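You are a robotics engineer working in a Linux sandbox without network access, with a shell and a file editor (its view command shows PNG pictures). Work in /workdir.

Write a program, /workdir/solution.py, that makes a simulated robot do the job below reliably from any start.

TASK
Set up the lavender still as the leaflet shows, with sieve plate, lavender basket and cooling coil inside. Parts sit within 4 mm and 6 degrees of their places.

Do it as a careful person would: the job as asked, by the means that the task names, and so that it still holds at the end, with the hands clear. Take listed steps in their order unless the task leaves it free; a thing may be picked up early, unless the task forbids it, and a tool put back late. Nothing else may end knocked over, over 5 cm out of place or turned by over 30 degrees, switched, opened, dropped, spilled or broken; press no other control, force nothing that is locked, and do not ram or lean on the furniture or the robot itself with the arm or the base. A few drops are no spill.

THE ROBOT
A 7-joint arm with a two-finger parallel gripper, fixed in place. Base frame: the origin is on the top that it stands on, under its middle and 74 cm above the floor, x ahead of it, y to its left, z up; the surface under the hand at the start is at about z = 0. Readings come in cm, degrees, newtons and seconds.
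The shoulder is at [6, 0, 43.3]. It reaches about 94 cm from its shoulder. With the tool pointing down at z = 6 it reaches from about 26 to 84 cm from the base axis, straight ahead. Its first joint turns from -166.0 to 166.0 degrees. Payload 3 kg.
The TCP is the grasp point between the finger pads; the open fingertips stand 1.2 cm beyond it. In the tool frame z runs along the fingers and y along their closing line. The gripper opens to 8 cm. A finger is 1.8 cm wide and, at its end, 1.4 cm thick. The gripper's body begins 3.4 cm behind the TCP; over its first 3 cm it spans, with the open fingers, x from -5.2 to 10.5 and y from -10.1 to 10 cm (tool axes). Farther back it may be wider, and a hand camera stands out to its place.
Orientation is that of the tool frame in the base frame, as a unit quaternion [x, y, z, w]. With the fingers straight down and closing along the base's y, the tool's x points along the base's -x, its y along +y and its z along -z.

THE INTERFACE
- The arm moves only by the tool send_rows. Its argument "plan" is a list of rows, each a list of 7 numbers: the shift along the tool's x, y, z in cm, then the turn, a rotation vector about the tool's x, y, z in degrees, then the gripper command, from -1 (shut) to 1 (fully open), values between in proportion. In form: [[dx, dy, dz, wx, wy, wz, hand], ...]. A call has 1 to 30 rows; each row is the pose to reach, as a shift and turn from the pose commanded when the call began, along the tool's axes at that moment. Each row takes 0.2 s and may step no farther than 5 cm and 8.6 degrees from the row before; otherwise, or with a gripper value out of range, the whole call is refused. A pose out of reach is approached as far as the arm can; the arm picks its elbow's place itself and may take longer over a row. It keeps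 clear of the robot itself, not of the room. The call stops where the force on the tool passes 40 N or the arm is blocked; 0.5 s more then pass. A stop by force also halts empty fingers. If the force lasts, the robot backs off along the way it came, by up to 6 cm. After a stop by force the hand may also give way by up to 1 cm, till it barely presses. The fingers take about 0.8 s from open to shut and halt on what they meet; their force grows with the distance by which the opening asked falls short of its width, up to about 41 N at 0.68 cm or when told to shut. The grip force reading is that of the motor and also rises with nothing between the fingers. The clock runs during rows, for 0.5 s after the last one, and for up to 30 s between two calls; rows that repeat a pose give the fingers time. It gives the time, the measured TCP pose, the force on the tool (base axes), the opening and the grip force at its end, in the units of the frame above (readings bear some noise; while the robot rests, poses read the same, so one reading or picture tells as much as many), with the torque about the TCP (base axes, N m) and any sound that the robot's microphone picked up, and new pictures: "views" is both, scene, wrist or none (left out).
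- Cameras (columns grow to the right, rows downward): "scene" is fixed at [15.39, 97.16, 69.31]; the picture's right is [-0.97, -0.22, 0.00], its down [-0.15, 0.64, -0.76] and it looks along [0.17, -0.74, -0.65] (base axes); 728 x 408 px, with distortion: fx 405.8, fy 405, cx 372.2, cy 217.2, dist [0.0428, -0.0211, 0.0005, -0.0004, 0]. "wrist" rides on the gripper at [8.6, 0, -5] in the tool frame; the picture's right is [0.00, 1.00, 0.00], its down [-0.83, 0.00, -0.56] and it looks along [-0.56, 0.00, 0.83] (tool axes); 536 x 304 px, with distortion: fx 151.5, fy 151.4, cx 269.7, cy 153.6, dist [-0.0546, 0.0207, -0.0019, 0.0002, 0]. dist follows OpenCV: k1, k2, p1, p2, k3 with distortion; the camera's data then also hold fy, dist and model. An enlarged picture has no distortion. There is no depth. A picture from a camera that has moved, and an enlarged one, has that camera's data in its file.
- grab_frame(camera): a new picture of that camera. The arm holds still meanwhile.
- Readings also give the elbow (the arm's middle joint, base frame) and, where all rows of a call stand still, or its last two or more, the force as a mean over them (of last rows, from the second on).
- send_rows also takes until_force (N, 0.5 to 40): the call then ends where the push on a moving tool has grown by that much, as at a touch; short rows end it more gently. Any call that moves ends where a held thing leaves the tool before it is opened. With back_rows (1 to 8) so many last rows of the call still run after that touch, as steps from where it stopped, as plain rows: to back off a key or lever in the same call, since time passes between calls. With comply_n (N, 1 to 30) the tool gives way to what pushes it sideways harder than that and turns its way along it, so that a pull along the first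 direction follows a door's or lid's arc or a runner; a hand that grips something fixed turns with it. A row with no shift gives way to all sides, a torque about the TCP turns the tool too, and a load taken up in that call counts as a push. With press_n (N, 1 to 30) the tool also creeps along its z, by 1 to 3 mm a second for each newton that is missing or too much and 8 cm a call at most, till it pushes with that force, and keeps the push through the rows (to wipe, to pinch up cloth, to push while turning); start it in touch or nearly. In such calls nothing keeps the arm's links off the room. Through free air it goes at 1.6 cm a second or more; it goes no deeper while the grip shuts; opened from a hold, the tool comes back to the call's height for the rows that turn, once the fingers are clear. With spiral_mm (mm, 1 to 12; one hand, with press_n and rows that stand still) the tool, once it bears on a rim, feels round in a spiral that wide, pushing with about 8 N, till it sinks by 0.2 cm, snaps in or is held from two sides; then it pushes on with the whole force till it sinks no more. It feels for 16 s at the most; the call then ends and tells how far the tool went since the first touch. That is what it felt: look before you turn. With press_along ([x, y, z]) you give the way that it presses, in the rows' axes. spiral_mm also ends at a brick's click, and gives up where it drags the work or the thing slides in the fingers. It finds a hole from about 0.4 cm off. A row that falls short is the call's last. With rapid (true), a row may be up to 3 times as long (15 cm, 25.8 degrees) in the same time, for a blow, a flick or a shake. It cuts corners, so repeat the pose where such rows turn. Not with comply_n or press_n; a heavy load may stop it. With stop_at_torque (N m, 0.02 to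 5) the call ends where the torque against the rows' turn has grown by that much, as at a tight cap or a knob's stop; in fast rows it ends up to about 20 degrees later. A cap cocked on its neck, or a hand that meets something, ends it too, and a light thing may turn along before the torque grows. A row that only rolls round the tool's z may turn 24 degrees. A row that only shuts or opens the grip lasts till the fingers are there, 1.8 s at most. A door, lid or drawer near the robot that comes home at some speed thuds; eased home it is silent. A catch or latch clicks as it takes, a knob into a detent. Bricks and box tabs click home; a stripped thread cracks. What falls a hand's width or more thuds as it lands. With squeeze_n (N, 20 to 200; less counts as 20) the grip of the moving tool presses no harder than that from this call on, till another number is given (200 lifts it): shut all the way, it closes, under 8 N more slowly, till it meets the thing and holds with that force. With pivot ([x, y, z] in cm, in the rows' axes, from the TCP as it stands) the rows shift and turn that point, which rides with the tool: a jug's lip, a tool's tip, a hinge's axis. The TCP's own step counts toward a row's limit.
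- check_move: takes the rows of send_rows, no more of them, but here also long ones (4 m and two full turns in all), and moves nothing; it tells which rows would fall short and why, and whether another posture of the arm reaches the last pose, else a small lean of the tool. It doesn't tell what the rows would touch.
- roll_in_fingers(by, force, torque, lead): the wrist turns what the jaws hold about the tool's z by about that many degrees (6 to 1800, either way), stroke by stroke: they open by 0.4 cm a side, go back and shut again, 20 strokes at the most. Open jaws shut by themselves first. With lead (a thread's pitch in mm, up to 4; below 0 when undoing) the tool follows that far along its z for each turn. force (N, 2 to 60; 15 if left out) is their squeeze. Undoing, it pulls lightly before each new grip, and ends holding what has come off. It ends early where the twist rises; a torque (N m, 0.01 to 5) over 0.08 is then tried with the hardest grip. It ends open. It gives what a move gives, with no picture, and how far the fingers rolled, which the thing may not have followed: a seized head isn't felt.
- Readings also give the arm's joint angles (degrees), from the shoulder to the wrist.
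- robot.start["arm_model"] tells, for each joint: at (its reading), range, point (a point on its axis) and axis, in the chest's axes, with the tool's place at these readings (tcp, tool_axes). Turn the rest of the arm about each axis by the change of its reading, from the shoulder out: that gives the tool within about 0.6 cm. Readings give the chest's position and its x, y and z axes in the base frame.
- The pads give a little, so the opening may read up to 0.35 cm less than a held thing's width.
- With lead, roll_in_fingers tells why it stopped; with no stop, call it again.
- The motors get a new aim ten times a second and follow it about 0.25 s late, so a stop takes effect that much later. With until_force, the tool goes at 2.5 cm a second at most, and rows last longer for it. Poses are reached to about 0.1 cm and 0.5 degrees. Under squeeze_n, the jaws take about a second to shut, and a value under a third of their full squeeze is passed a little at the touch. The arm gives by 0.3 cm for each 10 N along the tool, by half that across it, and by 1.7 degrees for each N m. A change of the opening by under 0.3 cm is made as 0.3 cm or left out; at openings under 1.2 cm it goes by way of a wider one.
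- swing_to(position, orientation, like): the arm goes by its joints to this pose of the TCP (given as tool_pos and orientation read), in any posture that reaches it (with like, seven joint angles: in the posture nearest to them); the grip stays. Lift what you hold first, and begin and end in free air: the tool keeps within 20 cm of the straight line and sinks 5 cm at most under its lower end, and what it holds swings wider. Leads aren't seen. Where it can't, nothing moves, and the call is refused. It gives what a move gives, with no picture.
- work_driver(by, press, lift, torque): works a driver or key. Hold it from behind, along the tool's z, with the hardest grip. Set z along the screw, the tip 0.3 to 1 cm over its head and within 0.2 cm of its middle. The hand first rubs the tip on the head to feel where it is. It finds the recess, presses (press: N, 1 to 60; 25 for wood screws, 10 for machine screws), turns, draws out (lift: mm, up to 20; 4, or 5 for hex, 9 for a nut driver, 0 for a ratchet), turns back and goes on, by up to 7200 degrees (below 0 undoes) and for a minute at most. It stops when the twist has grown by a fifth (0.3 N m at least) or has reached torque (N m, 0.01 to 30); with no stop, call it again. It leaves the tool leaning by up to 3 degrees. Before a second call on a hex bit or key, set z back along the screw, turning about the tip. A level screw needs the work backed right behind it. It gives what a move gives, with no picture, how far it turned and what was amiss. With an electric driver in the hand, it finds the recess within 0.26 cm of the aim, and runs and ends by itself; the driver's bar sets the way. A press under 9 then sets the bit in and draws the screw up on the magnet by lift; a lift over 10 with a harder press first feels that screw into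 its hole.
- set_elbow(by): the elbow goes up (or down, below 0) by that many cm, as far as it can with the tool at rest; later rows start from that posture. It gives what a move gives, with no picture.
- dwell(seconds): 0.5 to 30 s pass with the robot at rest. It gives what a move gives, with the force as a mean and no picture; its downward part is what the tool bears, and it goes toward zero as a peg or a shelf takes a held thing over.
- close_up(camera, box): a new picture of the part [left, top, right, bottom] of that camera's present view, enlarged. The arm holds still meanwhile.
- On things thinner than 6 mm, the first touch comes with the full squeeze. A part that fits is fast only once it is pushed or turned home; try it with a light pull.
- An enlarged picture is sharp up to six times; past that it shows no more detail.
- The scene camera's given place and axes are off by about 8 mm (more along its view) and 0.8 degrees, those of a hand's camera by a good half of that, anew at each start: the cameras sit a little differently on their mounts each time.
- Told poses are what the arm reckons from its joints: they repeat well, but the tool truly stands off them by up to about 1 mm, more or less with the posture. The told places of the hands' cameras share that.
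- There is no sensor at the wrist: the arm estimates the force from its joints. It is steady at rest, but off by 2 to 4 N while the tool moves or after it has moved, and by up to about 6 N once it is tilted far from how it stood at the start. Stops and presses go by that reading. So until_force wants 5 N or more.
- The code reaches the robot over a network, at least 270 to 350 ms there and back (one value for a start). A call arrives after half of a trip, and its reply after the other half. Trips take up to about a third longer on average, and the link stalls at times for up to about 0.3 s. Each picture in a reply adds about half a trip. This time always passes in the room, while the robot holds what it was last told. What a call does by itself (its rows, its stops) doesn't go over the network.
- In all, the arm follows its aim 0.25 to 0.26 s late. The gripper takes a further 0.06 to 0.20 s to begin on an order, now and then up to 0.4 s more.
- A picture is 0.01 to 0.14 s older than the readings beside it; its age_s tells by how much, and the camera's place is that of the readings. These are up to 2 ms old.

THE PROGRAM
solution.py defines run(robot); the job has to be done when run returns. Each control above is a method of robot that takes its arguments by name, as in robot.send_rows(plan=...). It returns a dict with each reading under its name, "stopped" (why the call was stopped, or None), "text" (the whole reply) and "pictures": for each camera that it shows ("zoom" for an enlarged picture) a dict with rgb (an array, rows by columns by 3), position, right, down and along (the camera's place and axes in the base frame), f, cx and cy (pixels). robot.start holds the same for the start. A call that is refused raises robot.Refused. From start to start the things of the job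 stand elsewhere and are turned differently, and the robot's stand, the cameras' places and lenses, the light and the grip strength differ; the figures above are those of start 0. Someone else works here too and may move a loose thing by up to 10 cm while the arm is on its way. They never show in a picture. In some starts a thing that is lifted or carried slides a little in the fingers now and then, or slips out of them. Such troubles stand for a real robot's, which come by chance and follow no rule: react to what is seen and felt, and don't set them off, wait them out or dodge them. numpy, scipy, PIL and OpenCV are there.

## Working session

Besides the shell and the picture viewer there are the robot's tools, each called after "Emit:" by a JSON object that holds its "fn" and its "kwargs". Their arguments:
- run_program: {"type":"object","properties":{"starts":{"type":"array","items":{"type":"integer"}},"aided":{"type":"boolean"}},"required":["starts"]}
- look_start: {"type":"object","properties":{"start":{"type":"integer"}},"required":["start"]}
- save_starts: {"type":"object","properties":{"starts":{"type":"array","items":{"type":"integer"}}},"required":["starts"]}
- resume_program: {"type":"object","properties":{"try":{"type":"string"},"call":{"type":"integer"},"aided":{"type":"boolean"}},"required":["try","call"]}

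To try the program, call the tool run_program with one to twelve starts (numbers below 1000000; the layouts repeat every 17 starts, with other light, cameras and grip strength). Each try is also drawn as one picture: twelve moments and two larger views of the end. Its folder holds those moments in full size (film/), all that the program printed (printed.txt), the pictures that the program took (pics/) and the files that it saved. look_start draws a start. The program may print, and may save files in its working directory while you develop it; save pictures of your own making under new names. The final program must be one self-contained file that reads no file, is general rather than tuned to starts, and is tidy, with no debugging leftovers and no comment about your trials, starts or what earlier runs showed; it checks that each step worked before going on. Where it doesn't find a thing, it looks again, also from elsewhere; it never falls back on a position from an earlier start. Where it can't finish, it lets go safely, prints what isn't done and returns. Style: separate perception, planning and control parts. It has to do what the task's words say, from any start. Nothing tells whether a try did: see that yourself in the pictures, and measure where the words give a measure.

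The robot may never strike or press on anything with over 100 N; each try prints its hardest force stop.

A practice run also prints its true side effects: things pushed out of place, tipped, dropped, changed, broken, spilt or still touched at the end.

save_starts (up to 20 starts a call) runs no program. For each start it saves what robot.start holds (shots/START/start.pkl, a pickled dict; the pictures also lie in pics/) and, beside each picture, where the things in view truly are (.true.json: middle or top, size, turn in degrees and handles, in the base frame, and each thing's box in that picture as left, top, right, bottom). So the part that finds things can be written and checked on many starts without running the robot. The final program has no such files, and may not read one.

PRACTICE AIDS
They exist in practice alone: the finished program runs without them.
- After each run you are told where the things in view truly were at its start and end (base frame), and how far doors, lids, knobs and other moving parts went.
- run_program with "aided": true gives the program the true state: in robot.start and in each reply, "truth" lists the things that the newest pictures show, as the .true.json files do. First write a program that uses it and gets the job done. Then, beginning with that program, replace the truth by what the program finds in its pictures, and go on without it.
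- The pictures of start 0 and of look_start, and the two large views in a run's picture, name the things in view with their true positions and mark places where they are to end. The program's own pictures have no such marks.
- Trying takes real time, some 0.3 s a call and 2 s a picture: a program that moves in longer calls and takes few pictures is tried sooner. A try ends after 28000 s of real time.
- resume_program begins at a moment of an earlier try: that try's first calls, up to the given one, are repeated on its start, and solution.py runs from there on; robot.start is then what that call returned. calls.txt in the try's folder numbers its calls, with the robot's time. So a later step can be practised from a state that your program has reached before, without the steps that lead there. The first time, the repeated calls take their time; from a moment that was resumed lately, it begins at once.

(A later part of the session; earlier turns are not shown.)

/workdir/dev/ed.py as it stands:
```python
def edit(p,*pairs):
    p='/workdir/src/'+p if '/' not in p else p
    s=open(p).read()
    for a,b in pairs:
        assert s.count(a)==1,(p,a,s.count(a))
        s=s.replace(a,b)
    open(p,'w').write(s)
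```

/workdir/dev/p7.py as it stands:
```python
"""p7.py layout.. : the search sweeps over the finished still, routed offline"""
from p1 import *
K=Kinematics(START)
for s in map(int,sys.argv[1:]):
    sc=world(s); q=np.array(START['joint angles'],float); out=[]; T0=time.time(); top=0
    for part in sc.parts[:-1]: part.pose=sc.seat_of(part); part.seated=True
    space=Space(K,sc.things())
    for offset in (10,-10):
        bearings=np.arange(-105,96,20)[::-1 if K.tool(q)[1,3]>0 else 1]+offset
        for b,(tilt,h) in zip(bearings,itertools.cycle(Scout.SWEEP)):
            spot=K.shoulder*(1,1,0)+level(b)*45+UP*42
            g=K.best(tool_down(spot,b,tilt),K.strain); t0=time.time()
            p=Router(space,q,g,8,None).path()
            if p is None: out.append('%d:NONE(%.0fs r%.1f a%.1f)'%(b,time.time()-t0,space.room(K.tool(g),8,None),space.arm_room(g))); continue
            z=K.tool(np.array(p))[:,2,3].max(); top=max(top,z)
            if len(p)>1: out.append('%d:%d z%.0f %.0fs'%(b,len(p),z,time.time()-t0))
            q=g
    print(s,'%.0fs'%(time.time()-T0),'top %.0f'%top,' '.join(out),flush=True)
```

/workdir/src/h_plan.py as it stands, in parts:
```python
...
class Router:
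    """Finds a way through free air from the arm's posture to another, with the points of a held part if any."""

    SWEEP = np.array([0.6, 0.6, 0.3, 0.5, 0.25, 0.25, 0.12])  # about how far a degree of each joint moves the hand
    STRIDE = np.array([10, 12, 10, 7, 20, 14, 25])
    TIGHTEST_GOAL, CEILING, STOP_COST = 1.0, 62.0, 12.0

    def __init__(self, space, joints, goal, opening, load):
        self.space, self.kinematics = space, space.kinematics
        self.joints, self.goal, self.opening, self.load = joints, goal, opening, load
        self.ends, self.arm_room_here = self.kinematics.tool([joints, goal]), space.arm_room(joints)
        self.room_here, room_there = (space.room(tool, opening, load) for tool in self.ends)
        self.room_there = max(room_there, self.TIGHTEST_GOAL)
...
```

```bash
cd /workdir/dev; export OMP_NUM_THREADS=1; (timeout 300 python3 p7.py 0 2 4 6 8 10 12 14 16 > /tmp/p7a.txt 2>&1 &) ; timeout 300 python3 p7.py 1 3 5 7 9 11 13 15 > /tmp/p7b.txt 2>&1; sleep 15; cat /tmp/p7a.txt /tmp/p7b.txt; cat w.py; cat seats.py; cat basket.py
```

```text
0 0s top 42 
2 0s top 42 
4 0s top 42 -95:2 z42 0s
6 0s top 42 
8 0s top 42 
10 0s top 42 
12 0s top 42 
14 0s top 42 
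16 0s top 42 
1 0s top 42 
3 0s top 42 
5 0s top 42 
7 0s top 42 
9 0s top 42 
11 0s top 42 
13 0s top 42 
15 0s top 42 
# ---------------- development wrapper: logs only ----------------
import pickle, time, traceback, os
np.set_printoptions(precision=2,suppress=True,linewidth=200)
LOGF=open('log.txt','w'); VIEWS=[]; T0=time.time()
def log(*a): print('%4d %4.0fs'%(PX.n,time.time()-T0),*a,file=LOGF,flush=True)
class Proxy:
    def __init__(s,r,start): s.r=r; s.start=start; s.Refused=r.Refused; s.n=0; s.truth={}; s.last=[]; s.force=None
    def __getattr__(s,name):
        f=getattr(s.r,name)
        def call(**k):
            s.n+=1
            try: rep=f(**k)
            except s.r.Refused as e: log('REFUSED',name,str(e)[:30],A.arm.joints.round(),np.round(k.get('like',0))); raise
            s.force=rep.get('force',s.force)
            if rep.get('truth'):
                s.last=rep['truth']
                for t in rep['truth']: s.truth[t['name']]=t
            if rep.get('stopped'): log('  stop',name,str(rep['stopped']).replace('the force on the tool changed by as much as was asked','touch')[:160 if 'as was asked' not in str(rep['stopped']) else 26],rep.get('force'),rep.get('tool_pos'))
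            for line in rep['text'].split('\n'):
                if line.startswith(('sound','heard')) : log('  ',line[:100])
            if name=='check_move' and 'every row' not in rep['text']: log('  check',rep['text'][:200])
            return rep
        return call
def err(t):
    c=[u for u in PX.last if u['name'].endswith(t.name)]
    if not c or t.pose is None: return '-'
    P=apply(t.pose,t.kind.body.corners); m=t.middle if abs(t.pose[2,2])<.99 or t.kind.period else (P.min(0)+P.max(0))/2
    u=min(c,key=lambda u:np.linalg.norm(m-u['centre']))
    return 'err%s tilt %.1f/%s'%((m-u['centre']).round(2),angle_between(t.pose[:3,2],UP),u['tilt'])+(' yaw%.1f'%wrap(heading(t.pose[:3,0])-u['yaw'],t.kind.period) if t.kind.period else '')
def hook(cls,name,after=None,before=None):
    f=getattr(cls,name)
    def g(self,*a,**k):
        if before: before(self,*a,**k)
        t=time.time(); r=f(self,*a,**k)
        if after: after(self,r,time.time()-t,*a,**k)
        return r
    setattr(cls,name,g)
def snap(sc): return [(t.name,None if t.pose is None else t.pose.copy(),t.seated) for t in [sc.stand,*sc.parts,*sc.others]]
def on_tile(e,v,dt,*a,**k):
    if VIEWS: VIEWS[-1].setdefault('after',snap(A.scene))
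    VIEWS.append(dict(n=PX.n,png=cv2.imencode('.png',v.rgb)[1],told=v.told,f=v.f,centre=v.centre,tool=v.tool,opening=e.arm.opening,mount=e.optics.mount,gain=e.optics.gain,before=snap(A.scene),truth=PX.last,joints=e.arm.joints))
hook(Eyes,'tile',on_tile)
FITS=[]
hook(Search,'fitted',lambda s,r,dt,*a,**k: FITS.append(int(100*r.score)))
def on_refit(sc,r,dt,views,t,*a):
    VIEWS[-1].setdefault('refit',[]).append((t.name,t.pose.copy(),r))
    if len(views)<4: log('    refit',t.name,'s%.2f'%r,err(t))
hook(Scene,'refit',on_refit)
hook(Scene,'touch_up',lambda sc,r,dt,v,t: log('    support',t.name,FITS[-1],err(t)))
hook(Scene,'move',None,lambda sc,t,p: log('  MOVED',t.name,'from',t.middle,'to',apply(p,t.kind.body.middle)))
hook(Scene,'examine',lambda sc,r,dt,v,t: (VIEWS[-1].update(after=snap(sc)),log('  EXAMINE',t.name,r,len(v),'views best',max(FITS[-30:],default=0),t.middle,err(t),'%.0fs'%dt)),lambda *a: FITS.clear())
hook(Scene,'guesses',lambda sc,r,dt,v,t,c,rad: rad>10 and log('  GUESSES',t.name,rad,[('%.2f'%f.score,apply(f.pose,t.kind.body.middle).round().tolist()) for f in r[:3]],'%.0fs'%dt))
hook(Arm,'feel_in',lambda a,r,dt,f: log('  FEEL',a.tool[:3,3]),lambda a,f: log('  feel from',a.tool[:3,3]))
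hook(Scene,'sits',lambda sc,r,dt,v,t: (VIEWS[-1].update(after=snap(sc)),log('  sits' if r else '  NOT SITS',FITS[-3:],err(t),'rel',t.pose[:3,3]-sc.seat_of(t)[:3,3])))
hook(Scene,'follow',lambda sc,r,dt,v,t,*a: log('  FOLLOW',t.name,r,t.middle,err(t),'%.0fs'%dt))
def on_obs(a,r,dt,part,sup=(),*x,**k):
    VIEWS[-1].update(after=snap(a.scene),held=part.name)
    d=inverse(a.intended.tool)@a.grasp.tool; e=''
    if sup or k:
        s=part.kind.spun(a.scene.seat_of(part),part.pose); e='toseat %s %.1f'%(part.pose[:3,3]-s[:3,3],gap(s,part.pose)[1])
    log('  held',FITS[:5],'shift',d[:3,3],vector_of(d[:3,:3]).round(1),err(part),e,'w%.2f'%a.arm.opening,'F',PX.force)
hook(Assembler,'observe',on_obs,lambda *a,**k: FITS.clear())
def tilt_of(T): return angle_between(T[:3,2],-UP)
def on_plan(a,p,dt,part): log(' NOPLAN','%.0fs'%dt) if p is None else log(' plan',part.name,'c%.1f(%.1f %.1f)'%(p.cost,p.pick.cost,p.place.cost),'grasp',p.grasp.tool[:3,3],'w',p.grasp.width,'tilts %.0f %.0f'%(tilt_of(p.pick.pose@p.grasp.tool),tilt_of(p.place.pose@p.grasp.tool)),'open',p.pick.opening,p.place.opening,'depth',p.pick.depth,p.place.depth,'%.0fs'%dt)
hook(Assembler,'plan',on_plan)
hook(Planner,'nudge',lambda p,r,dt,*a: log(' NUDGE',r and (r.tool[:3,3],r.way,tilt_of(r.tool)),'%.0fs'%dt))
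hook(Assembler,'insert',None,lambda a,part,v,s: log(' insert' if s else ' PARK',part.name,'c%.1f'%v.cost,v.pose[:3,3],'tilt %.0f'%tilt_of(v.pose@a.grasp.tool),v.joints.round()))
hook(Scout,'travel',lambda s,r,dt,j,*a: np.abs(s.arm.joints-j).max()>6 and log('  posture off',s.arm.joints-j))
hook(Arm,'fingers',lambda a,r,dt,o,**k: not k and abs(a.opening-o)>0.1 and log('  OPENING asked %.2f got %.2f'%(o,a.opening)))
hook(Assembler,'leave',lambda a,r,dt,p,v: log('  left stayed/came',FITS[:2],'open %.2f'%v.opening),lambda *a: FITS.clear())
hook(Scout,'find',None,lambda s,p: log(' FIND',p.name))
def on_survey(s,r,dt):
    sc=s.scene; m=sc.optics.mount; PX.last=list(PX.truth.values())
    log('survey mount',m[:3,3],vector_of(m[:3,:3]),'missing',[t.name for t in sc.missing()])
    for t in sc.things(): log('    ',t.name,t.middle,err(t))
hook(Scout,'survey',on_survey)
def before_install(a,part):
    pickle.dump(dict(start=PX.start,table=a.scene.table,things=snap(a.scene),gain=a.scene.optics.gain,mount=a.scene.optics.mount,asked=a.arm.asked),open('state_%s.pkl'%part.name.replace(' ','_'),'wb'))
    log('=====',part.name)
hook(Assembler,'install',None,before_install)
_print=print
def print(*a,**k):
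    _print(*a,**k)
    if 'file' not in k: log('!!',*a)
KINDS={k.name:k for k in (PARTS_BOARD,LEAFLET,PLANT,PHIAL,WALL)}
RESUME=None; UNTIL=None; START=None
try: exec(open('/workdir/dev/cfg.py').read())
except OSError: pass
_run=run; _init=Assembler.__init__
def init(self,robot):
    global A
    A=self; _init(self,robot)
    if RESUME:
        sc=self.scene; sc.optics.gain,sc.optics.mount=S['gain'],S['mount']
        for n,p,seated in S['things']:
            if n in sc.named: sc.named[n].pose,sc.named[n].seated=p,seated
            else: sc.others.append(Thing(KINDS[n],p))
        sc.table=S['table']
        self.arm.read(robot.dwell(seconds=0.5)); self.arm.asked=S['asked']; self.scout.survey=lambda: None
    if START: self.arm.read(robot.dwell(seconds=0.5))
    f=self.install
    def inst(part):
        if part.name==UNTIL: raise KeyboardInterrupt
        if not part.seated: f(part)
    self.install=inst
Assembler.__init__=init
def run(robot):
    global PX,S
    if RESUME: S=pickle.load(open(RESUME,'rb'))
    PX=Proxy(robot,S['start'] if RESUME else pickle.load(open(START,'rb')) if START else {k:v for k,v in robot.start.items()})
    try: _run(PX)
    except KeyboardInterrupt: pass
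    except Exception: print(traceback.format_exc()[-900:])
    finally:
        if VIEWS: VIEWS[-1].setdefault('after',snap(A.scene))
        pickle.dump(VIEWS,open('views.pkl','wb'))
# practice only: let parts topple, to exercise the recovery
TOPPLE=globals().get('TOPPLE',{}); _place=Assembler.place; _done=set()
def place(self,part):
    import zlib
    rng=np.random.default_rng(zlib.crc32((os.path.basename(os.getcwd())+part.name).encode()))
    if part.name not in _done and rng.uniform()<next((p for n,p in TOPPLE.items() if n in part.name),0):
        _done.add(part.name); P=self.scout.planner(part); k=part.kind; part.pose=self.arm.tool@inverse(self.grasp.tool)
        spots=[apply(g.pose,k.body.middle)*(1,1,0) for g in P.parking(k,[],part.pose,0)][::6][:2]
        for tilt in (rng.choice([60,80,100]),60,40,20):
            goals=[Goal(moved(p,s+UP*h),0.0) for h in (1,4,8) for s in spots for p in rng.permutation(k.attitudes(tilt*rng.choice([-1,1]),60))]
            v=P.placing(k,goals,self.grasp,12)
            if v:
                self.scout.travel(v.joints,part,load_of(k,self.grasp)); self.arm.slide(v.pose@self.grasp.tool,5,10.0)
                log('!! TOPPLE',part.name,tilt,v.pose[:3,3]); self.arm.open(min(self.grasp.width+3,8)); self.way_out=[moved(self.arm.tool,v.route.empty)]
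                raise Slipped('toppled')
    return _place(self,part)
Assembler.place=place
# practice only: let the first tries at a seat fail, to exercise putting back
BALK=globals().get('BALK',{}); _insert=Assembler.insert
def insert(self,part,visit,supports):
    if supports and BALK.get(part.name,0)>0:
        BALK[part.name]-=1; self.scout.travel(visit.joints,part,load_of(part.kind,self.grasp)); raise Trouble('balked')
    return _insert(self,part,visit,supports)
Assembler.insert=insert
"""seats.py RUN START.. : the close-ups taken after each release, from a plain run -> v/a.png"""
import sys,re,glob,cv2,numpy as np
rows=[]
for s in sys.argv[2:]:
    d=glob.glob('/workdir/runs/%03d_start%s'%(int(sys.argv[1]),s))[0]
    calls=[l.split()[-1] for l in open(d+'/calls.txt') if l.strip()]
    code=''.join({'close_up':'c','send_rows':'r','swing_to':'s','check_move':'k'}.get(c,'x') for c in calls)
    pics=sorted(glob.glob(d+'/pics/*zoom.png'),key=lambda p:int(p.split('/')[-1].split('_')[0]))
    assert len(pics)==code.count('c'),(len(pics),code.count('c'))
    tiles=[]
    for m in re.finditer(r'(?=(crcrr+c[rk]+c))',code):
        n=m.start()+len(m.group(1))
        im=cv2.imread(pics[code[:n].count('c')-1]); h,w=im.shape[:2]
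        im=cv2.resize(im[:,(w-h)//2:(w+h)//2],(150,150),interpolation=cv2.INTER_AREA)
        cv2.putText(im,'%s:%d'%(s,n),(2,11),0,0.4,(0,255,255),1); tiles.append(im)
    tiles+=[np.zeros((150,150,3),np.uint8)]*(-len(tiles)%9)
    rows+=[np.hstack(tiles[k:k+9]) for k in range(0,len(tiles),9)]
cv2.imwrite('/workdir/v/a.png',np.vstack(rows))
"""basket.py RUN START.. : the close-ups between the column's seating and the dome's -> v/a.png"""
import sys,re,glob,cv2,numpy as np
rows=[]
for s in sys.argv[2:]:
    d=glob.glob('/workdir/runs/%03d_start%s'%(int(sys.argv[1]),s))[0]
    calls=[l.split()[-1] for l in open(d+'/calls.txt') if l.strip()]
    code=''.join({'close_up':'c','send_rows':'r','swing_to':'s','check_move':'k'}.get(c,'x') for c in calls)
    pics=sorted(glob.glob(d+'/pics/*zoom.png'),key=lambda p:int(p.split('/')[-1].split('_')[0]))
    old={m.start()+len(m.group(1)) for m in re.finditer(r'(?=(crcrr+c[rk]+c))',code)}
    ns=sorted({m.start()+len(m.group(1)) for m in re.finditer(r'(?=(crcrr+c[rk]*c))',code)}-old)
    tiles=[]
    for n in ns[:4]:
        im=cv2.imread(pics[code[:n].count('c')-1]); h,w=im.shape[:2]
        im=cv2.resize(im[:,(w-h)//2:(w+h)//2],(230,230),interpolation=cv2.INTER_AREA)
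        cv2.putText(im,'%s:%d'%(s,n),(2,11),0,0.4,(0,255,255),1); tiles.append(im)
    print(s,ns)
    rows.append(np.vstack(tiles+[np.zeros((230,230,3),np.uint8)]*(4-len(tiles))))
cv2.imwrite('/workdir/v/a.png',np.hstack(rows))
```

```bash
cd /workdir/dev; python3 - <<'E'
from ed import edit
edit('h_plan.py',('''    """Finds a way through free air from the arm's posture to another, with the points of a held part if any."""
''','''    """Finds a way through free air from the arm's posture to another, with the points of a held part if any.

    A part is carried low over the table, where it would not fall or roll far."""
'''))
E
cd ..; ./build.sh; awk 'length>120' solution.py | wc -l; cp solution.py dev/final_f.py; python3 dev/seats.py 53 248 249 250 251 253; cp v/a.png v/b.png; python3 dev/basket.py 53 248 249 250 251 253
```

```text
2671 solution.py
0
248 [226, 433]
249 [222, 474]
250 [215, 497]
251 [221, 449]
253 [225, 423]
```

View /workdir/v/b.png

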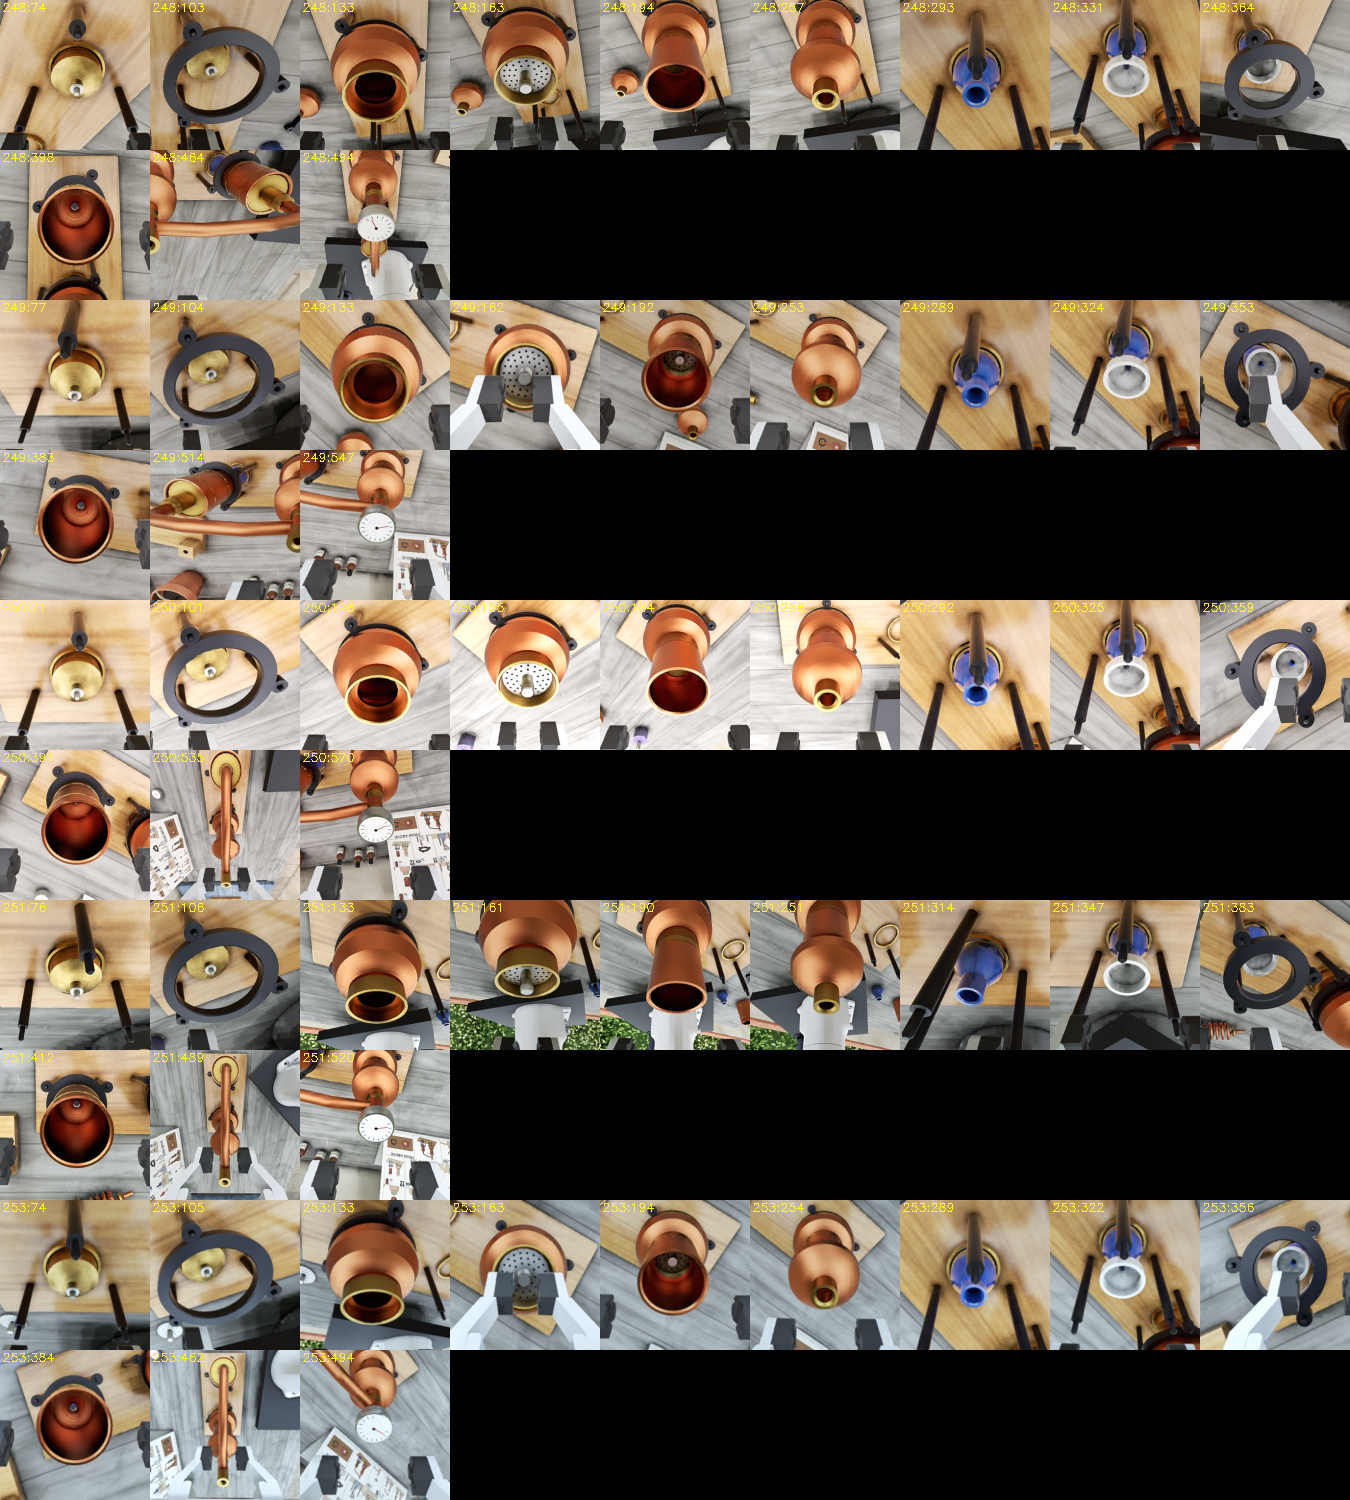

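View /workdir/v/a.png

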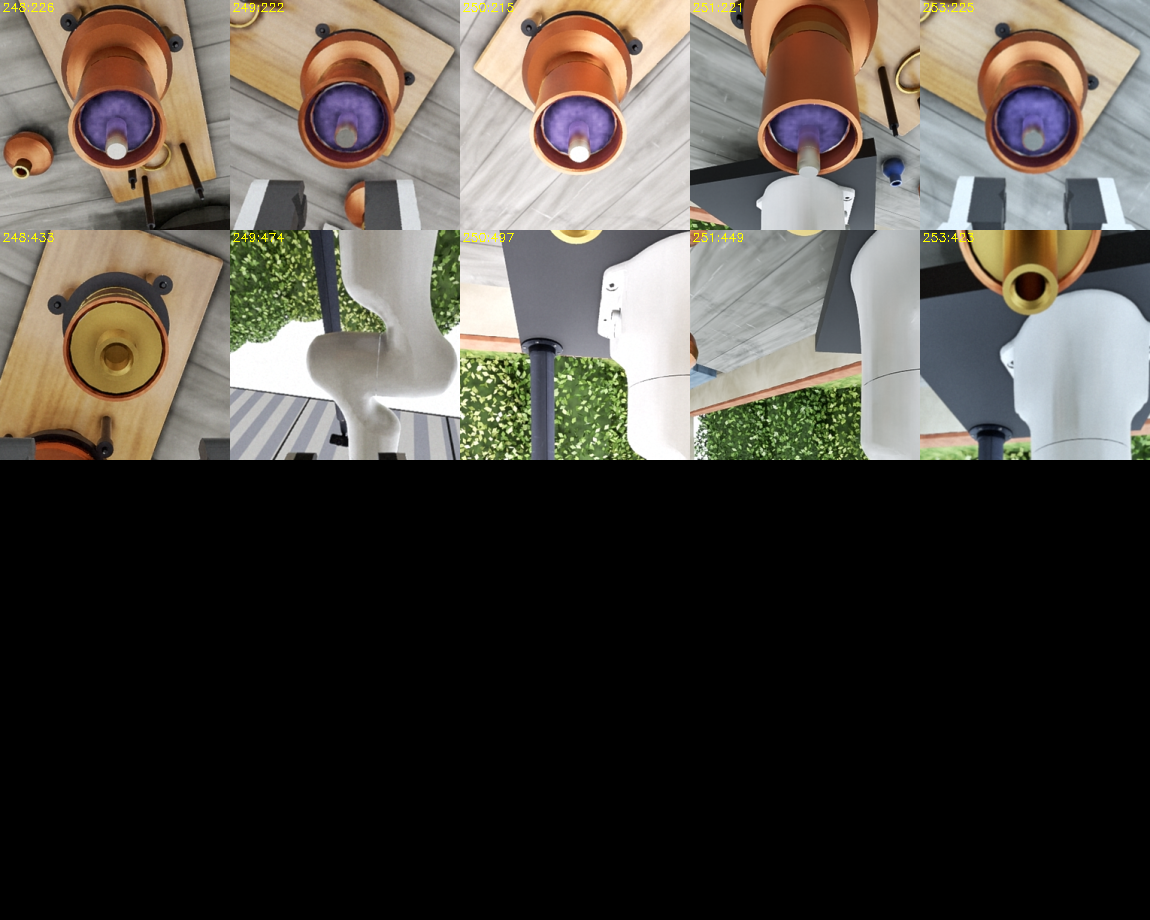

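Emit:
{"fn": "run_program", "kwargs": {"starts": [254,255,256,257,258,259], "aided": false}}

```text
start 254: the program ran to its end; ended at 897 s after 501 calls; force stops 0; side effects: none; picture: runs/054_start254/film.png
truly, at the start (base frame, cm): still stand middle [28.6, -15.1, 6.7], turned 52.0 degrees; spirit burner middle [22.8, 8.0, 2.3], turned -116.0 degrees; large ring middle [44.0, 10.6, 0.5], turned -160.0 degrees; boiler middle [57.3, -2.6, 3.9], turned -127.0 degrees; sieve plate middle [25.7, 20.5, 1.2], turned 137.0 degrees; short column middle [70.1, 8.0, 3.8], turned -22.0 degrees; lavender basket middle [43.5, 34.2, 3.6], turned 44.0 degrees; onion dome middle [59.2, 24.1, 3.5], turned 53.0 degrees; blue flask middle [-10.1, -44.5, 2.6], turned 151.0 degrees; small ring middle [1.0, -24.2, 0.5], turned -152.0 degrees; tall cooler middle [-6.9, -32.4, 5.0], turned -108.0 degrees; cooling coil middle [15.1, -34.8, 7.0], turned -135.0 degrees; swan neck middle [15.2, -44.7, 5.7], turned -135.0 degrees; thermometer middle [27.3, -41.6, 1.4], turned 163.0 degrees; leaflet middle [75.6, -10.6, 13.3], turned -137.0 degrees
truly, at the end (base frame, cm): still stand middle [28.6, -15.1, 6.7], turned 52.0 degrees; spirit burner middle [24.3, -20.5, 4.5], turned 125.0 degrees; large ring middle [23.7, -20.2, 8.5], turned 51.0 degrees; boiler middle [24.2, -20.7, 12.0], turned -116.0 degrees; short column middle [24.2, -20.7, 18.6], turned -80.0 degrees; onion dome middle [24.1, -20.7, 24.8], turned -15.0 degrees; blue flask middle [34.2, -8.0, 4.8], turned 133.0 degrees; funnel middle [34.3, -8.0, 7.8], turned -8.0 degrees; small ring middle [34.0, -8.8, 12.5], turned 172.0 degrees; tall cooler middle [34.1, -8.1, 17.1], turned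 -16.0 degrees; cooling coil middle [34.1, -8.1, 17.5], turned -89.0 degrees; swan neck middle [29.1, -14.4, 28.2], turned 52.0 degrees; thermometer middle [24.1, -20.7, 33.1], turned 52.0 degrees
The still is set up.

start 255: the program ran to its end; ended at 1085 s after 583 calls; force stops 0; side effects: none; picture: runs/054_start255/film.png
truly, at the start (base frame, cm): still stand middle [27.9, 8.0, 6.7], turned -90.0 degrees; spirit burner middle [-1.6, 23.7, 2.3], turned -3.0 degrees; large ring middle [20.7, 41.6, 0.5], turned -174.0 degrees; boiler middle [42.7, 33.8, 3.9], turned -86.0 degrees; sieve plate middle [5.4, 42.4, 1.2], turned -5.0 degrees; short column middle [44.2, 43.8, 3.8], turned -85.0 degrees; lavender basket middle [35.8, 50.3, 3.6], turned 66.0 degrees; onion dome middle [14.1, 60.2, 3.5], turned 1.0 degrees; blue flask middle [33.5, -42.3, 2.6], turned 170.0 degrees; funnel middle [42.6, 2.4, 1.8], turned -73.0 degrees; small ring middle [22.7, -19.1, 0.5], turned -57.0 degrees; cooling coil middle [51.7, -10.7, 2.3], turned 77.0 degrees; swan neck middle [42.0, -22.0, 5.7], turned -90.0 degrees; thermometer middle [47.5, -24.9, 1.4], turned -130.0 degrees; oil phial middle [64.5, -4.0, 4.0], turned -70.0 degrees; parts board middle [38.5, -22.0, 2.9], turned -90.0 degrees
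truly, at the end (base frame, cm): still stand middle [27.9, 8.0, 6.7], turned -90.0 degrees; large ring middle [28.6, 15.0, 8.5], turned -90.0 degrees; boiler middle [27.9, 15.0, 12.0], turned -156.0 degrees; short column middle [28.0, 14.9, 18.6], turned -85.0 degrees; onion dome middle [28.0, 14.9, 24.8], turned -49.0 degrees; blue flask middle [28.0, -0.9, 4.8], turned -69.0 degrees; small ring middle [28.7, -1.0, 12.5], turned -90.0 degrees; tall cooler middle [28.0, -1.0, 17.1], turned -47.0 degrees; cooling coil middle [28.0, -1.1, 17.5], turned -123.0 degrees; swan neck middle [28.0, 6.9, 28.2], turned -90.0 degrees; thermometer middle [27.9, 14.8, 33.1], turned -90.0 degrees
short column: it is not under the hand
cooling coil: it had to be put down tilted, and may have settled otherwise
cooling coil: it is not clearly seen in its seat
The still is set up.

start 256: the program ran to its end; ended at 832 s after 500 calls; force stops 0; side effects: none; picture: runs/054_start256/film.png
truly, at the start (base frame, cm): still stand middle [25.3, -31.0, 6.7], turned -94.0 degrees; spirit burner middle [21.1, -6.5, 2.3], turned -1.0 degrees; large ring middle [36.3, -4.6, 0.5], turned 176.0 degrees; boiler middle [47.1, -27.7, 3.9], turned 164.0 degrees; sieve plate middle [2.2, -20.5, 1.2], turned -177.0 degrees; short column middle [35.1, 13.6, 3.8], turned 19.0 degrees; lavender basket middle [21.6, 11.8, 3.6], turned -129.0 degrees; onion dome middle [45.0, 7.0, 3.5], turned -177.0 degrees; blue flask middle [6.8, -49.4, 2.6], turned -113.0 degrees; funnel middle [18.0, -78.8, 1.8], turned -74.0 degrees; small ring middle [27.9, -60.7, 0.5], turned -90.0 degrees; tall cooler middle [17.2, -67.5, 5.0], turned -126.0 degrees; cooling coil middle [54.2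, -44.0, 2.3], turned 168.0 degrees; swan neck middle [46.3, -63.9, 5.7], turned -76.0 degrees; thermometer middle [42.0, -45.9, 1.4], turned -128.0 degrees; oil phial middle [66.5, -32.0, 4.0], turned -84.0 degrees
truly, at the end (base frame, cm): still stand middle [25.3, -31.0, 6.7], turned -94.0 degrees; spirit burner middle [25.9, -24.0, 4.5], turned 26.0 degrees; large ring middle [25.4, -24.6, 8.5], turned 146.0 degrees; boiler middle [25.8, -24.1, 12.0], turned 120.0 degrees; short column middle [25.8, -24.1, 18.6], turned -54.0 degrees; onion dome middle [25.8, -24.1, 24.8], turned 119.0 degrees; blue flask middle [24.8, -40.0, 4.8], turned 34.0 degrees; funnel middle [24.8, -40.1, 7.8], turned 32.0 degrees; small ring middle [25.4, -40.0, 12.5], turned -94.0 degrees; tall cooler middle [24.7, -40.0, 17.1], turned -111.0 degrees; cooling coil middle [24.7, -40.0, 17.5], turned -134.0 degrees; swan neck middle [25.3, -32.1, 28.2], turned -93.0 degrees; thermometer middle [25.8, -24.2, 33.1], turned -93.0 degrees
cooling coil: it is not clearly seen in its seat
The still is set up.

start 257: the program ran to its end; ended at 1079 s after 612 calls; force stops 1, the hardest at 45 N; side effects: none; picture: runs/054_start257/film.png
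truly, at the start (base frame, cm): still stand middle [26.4, 23.7, 6.7], turned -92.0 degrees; spirit burner middle [2.9, 28.0, 2.3], turned 158.0 degrees; large ring middle [30.7, 52.9, 0.5], turned 106.0 degrees; boiler middle [50.2, 20.5, 3.9], turned -116.0 degrees; sieve plate middle [17.7, 63.4, 1.2], turned -79.0 degrees; short column middle [35.5, 65.7, 3.8], turned -37.0 degrees; lavender basket middle [43.2, 40.6, 3.6], turned 58.0 degrees; onion dome middle [6.0, 63.5, 3.5], turned -104.0 degrees; funnel middle [29.8, -18.1, 1.4], turned 114.0 degrees; small ring middle [19.9, -2.7, 0.5], turned -90.0 degrees; tall cooler middle [33.0, -28.8, 5.0], turned 170.0 degrees; cooling coil middle [44.7, 5.8, 2.3], turned -47.0 degrees; swan neck middle [42.0, -12.0, 5.7], turned -90.0 degrees; lavender plant middle [63.7, -15.5, 15.9], turned -90.0 degrees; parts board middle [38.5, -12.0, 2.9], turned -90.0 degrees; lavender plant middle [63.1, -34.8, 15.9], turned -90.0 degrees
truly, at the end (base frame, cm): still stand middle [26.4, 23.7, 6.7], turned -92.0 degrees; large ring middle [26.3, 30.2, 8.5], turned 148.0 degrees; boiler middle [26.7, 30.8, 12.0], turned -88.0 degrees; short column middle [26.7, 30.8, 18.6], turned -50.0 degrees; onion dome middle [26.7, 30.8, 24.8], turned -134.0 degrees; blue flask middle [26.1, 14.8, 4.8], turned 5.0 degrees; small ring middle [26.7, 14.7, 12.5], turned -92.0 degrees; tall cooler middle [26.0, 14.8, 17.1], turned -103.0 degrees; cooling coil middle [26.0, 14.8, 17.5], turned -70.0 degrees; swan neck middle [26.3, 22.8, 28.2], turned -93.0 degrees; thermometer middle [26.7, 30.8, 33.1], turned -91.0 degrees
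funnel: it had to be put down tilted, and may have settled otherwise
cooling coil: it had to be put down tilted, and may have settled otherwise
cooling coil: it is not clearly seen in its seat
The still is set up.

start 258: the program ran to its end; ended at 1002 s after 534 calls; force stops 0; side effects: none; picture: runs/054_start258/film.png
truly, at the start (base frame, cm): still stand middle [28.3, 15.7, 6.7], turned -74.0 degrees; spirit burner middle [6.7, 29.9, 2.3], turned -72.0 degrees; large ring middle [21.3, 48.8, 0.5], turned 120.0 degrees; boiler middle [39.0, 42.6, 3.9], turned -109.0 degrees; sieve plate middle [37.6, 55.5, 1.2], turned -162.0 degrees; short column middle [19.5, 61.9, 3.8], turned 73.0 degrees; lavender basket middle [34.3, 67.8, 3.6], turned 2.0 degrees; onion dome middle [0.6, 46.2, 3.5], turned -17.0 degrees; funnel middle [49.2, 7.9, 1.8], turned -97.0 degrees; small ring middle [27.6, -12.5, 0.5], turned -99.0 degrees; tall cooler middle [14.9, -28.2, 5.0], turned 164.0 degrees; cooling coil middle [52.1, -8.4, 2.4], turned 119.0 degrees; swan neck middle [46.4, -16.3, 5.7], turned -77.0 degrees; thermometer middle [55.0, 3.6, 1.4], turned -10.0 degrees; oil phial middle [64.5, 1.0, 4.0], turned -70.0 degrees; oil phial middle [67.5, 7.5, 4.0], turned -104.0 degrees
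truly, at the end (base frame, cm): still stand middle [28.3, 15.7, 6.7], turned -74.0 degrees; spirit burner middle [26.3, 22.4, 4.5], turned -127.0 degrees; large ring middle [26.2, 21.8, 8.5], turned 166.0 degrees; boiler middle [26.4, 22.4, 12.0], turned 78.0 degrees; short column middle [26.4, 22.4, 18.6], turned 39.0 degrees; onion dome middle [26.4, 22.5, 24.8], turned -44.0 degrees; small ring middle [31.5, 7.2, 12.5], turned -74.0 degrees; tall cooler middle [30.9, 7.0, 17.1], turned -120.0 degrees; cooling coil middle [30.9, 7.0, 17.5], turned -50.0 degrees; swan neck middle [28.6, 14.8, 28.2], turned -74.0 degrees; thermometer middle [26.4, 22.5, 33.1], turned -73.0 degrees
onion dome: it is not under the hand
cooling coil: it had to be pushed to where the hand has room
cooling coil: it is not clearly seen in its seat
The still is set up.

start 259: the program ran to its end; ended at 843 s after 496 calls; force stops 1, the hardest at 40 N; side effects: none; picture: runs/054_start259/film.png
truly, at the start (base frame, cm): still stand middle [41.0, -5.7, 6.7], turned 169.0 degrees; spirit burner middle [16.1, 31.6, 2.3], turned -142.0 degrees; large ring middle [23.4, 18.0, 0.5], turned -87.0 degrees; boiler middle [41.6, 19.3, 3.9], turned -75.0 degrees; sieve plate middle [21.3, 53.4, 1.2], turned 36.0 degrees; short column middle [40.2, 36.1, 3.8], turned 30.0 degrees; lavender basket middle [26.3, 30.5, 3.6], turned -95.0 degrees; onion dome middle [37.6, 53.2, 3.5], turned 164.0 degrees; funnel middle [26.2, -40.6, 1.8], turned 127.0 degrees; small ring middle [16.5, -26.8, 0.5], turned -55.0 degrees; tall cooler middle [31.2, -50.1, 5.0], turned 36.0 degrees; cooling coil middle [35.0, -25.0, 7.0], turned -90.0 degrees; swan neck middle [42.0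, -32.0, 5.7], turned -90.0 degrees; thermometer middle [47.0, -30.2, 1.4], turned -88.0 degrees; leaflet middle [61.3, 31.6, 13.3], turned -90.0 degrees
truly, at the end (base frame, cm): still stand middle [41.0, -5.7, 6.7], turned 169.0 degrees; spirit burner middle [47.8, -7.1, 4.5], turned 109.0 degrees; large ring middle [47.7, -7.7, 8.5], turned 169.0 degrees; boiler middle [47.9, -7.1, 12.0], turned -116.0 degrees; short column middle [47.9, -7.1, 18.6], turned -22.0 degrees; onion dome middle [48.0, -7.0, 24.8], turned 93.0 degrees; blue flask middle [32.2, -4.0, 4.8], turned -173.0 degrees; funnel middle [32.2, -4.0, 7.8], turned 167.0 degrees; small ring middle [32.0, -4.7, 12.5], turned 169.0 degrees; tall cooler middle [32.1, -4.1, 17.1], turned -85.0 degrees; cooling coil middle [32.2, -4.1, 17.5], turned -61.0 degrees; swan neck middle [40.1, -5.5, 28.2], turned 169.0 degrees; thermometer middle [48.0, -7.1, 33.1], turned 169.0 degrees
spirit burner: it is not under the hand
The still is set up.
```

```bash
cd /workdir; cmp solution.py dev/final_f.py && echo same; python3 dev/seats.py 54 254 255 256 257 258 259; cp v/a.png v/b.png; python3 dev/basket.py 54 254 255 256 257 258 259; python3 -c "
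import cv2; im=cv2.imread('/workdir/v/a.png'); cv2.imwrite('/workdir/v/a.png',im[:460])"
```

```text
same
254 [232, 428]
255 [263, 499]
256 [224, 421]
257 [219, 528]
258 [223, 450]
259 [234, 426]
```

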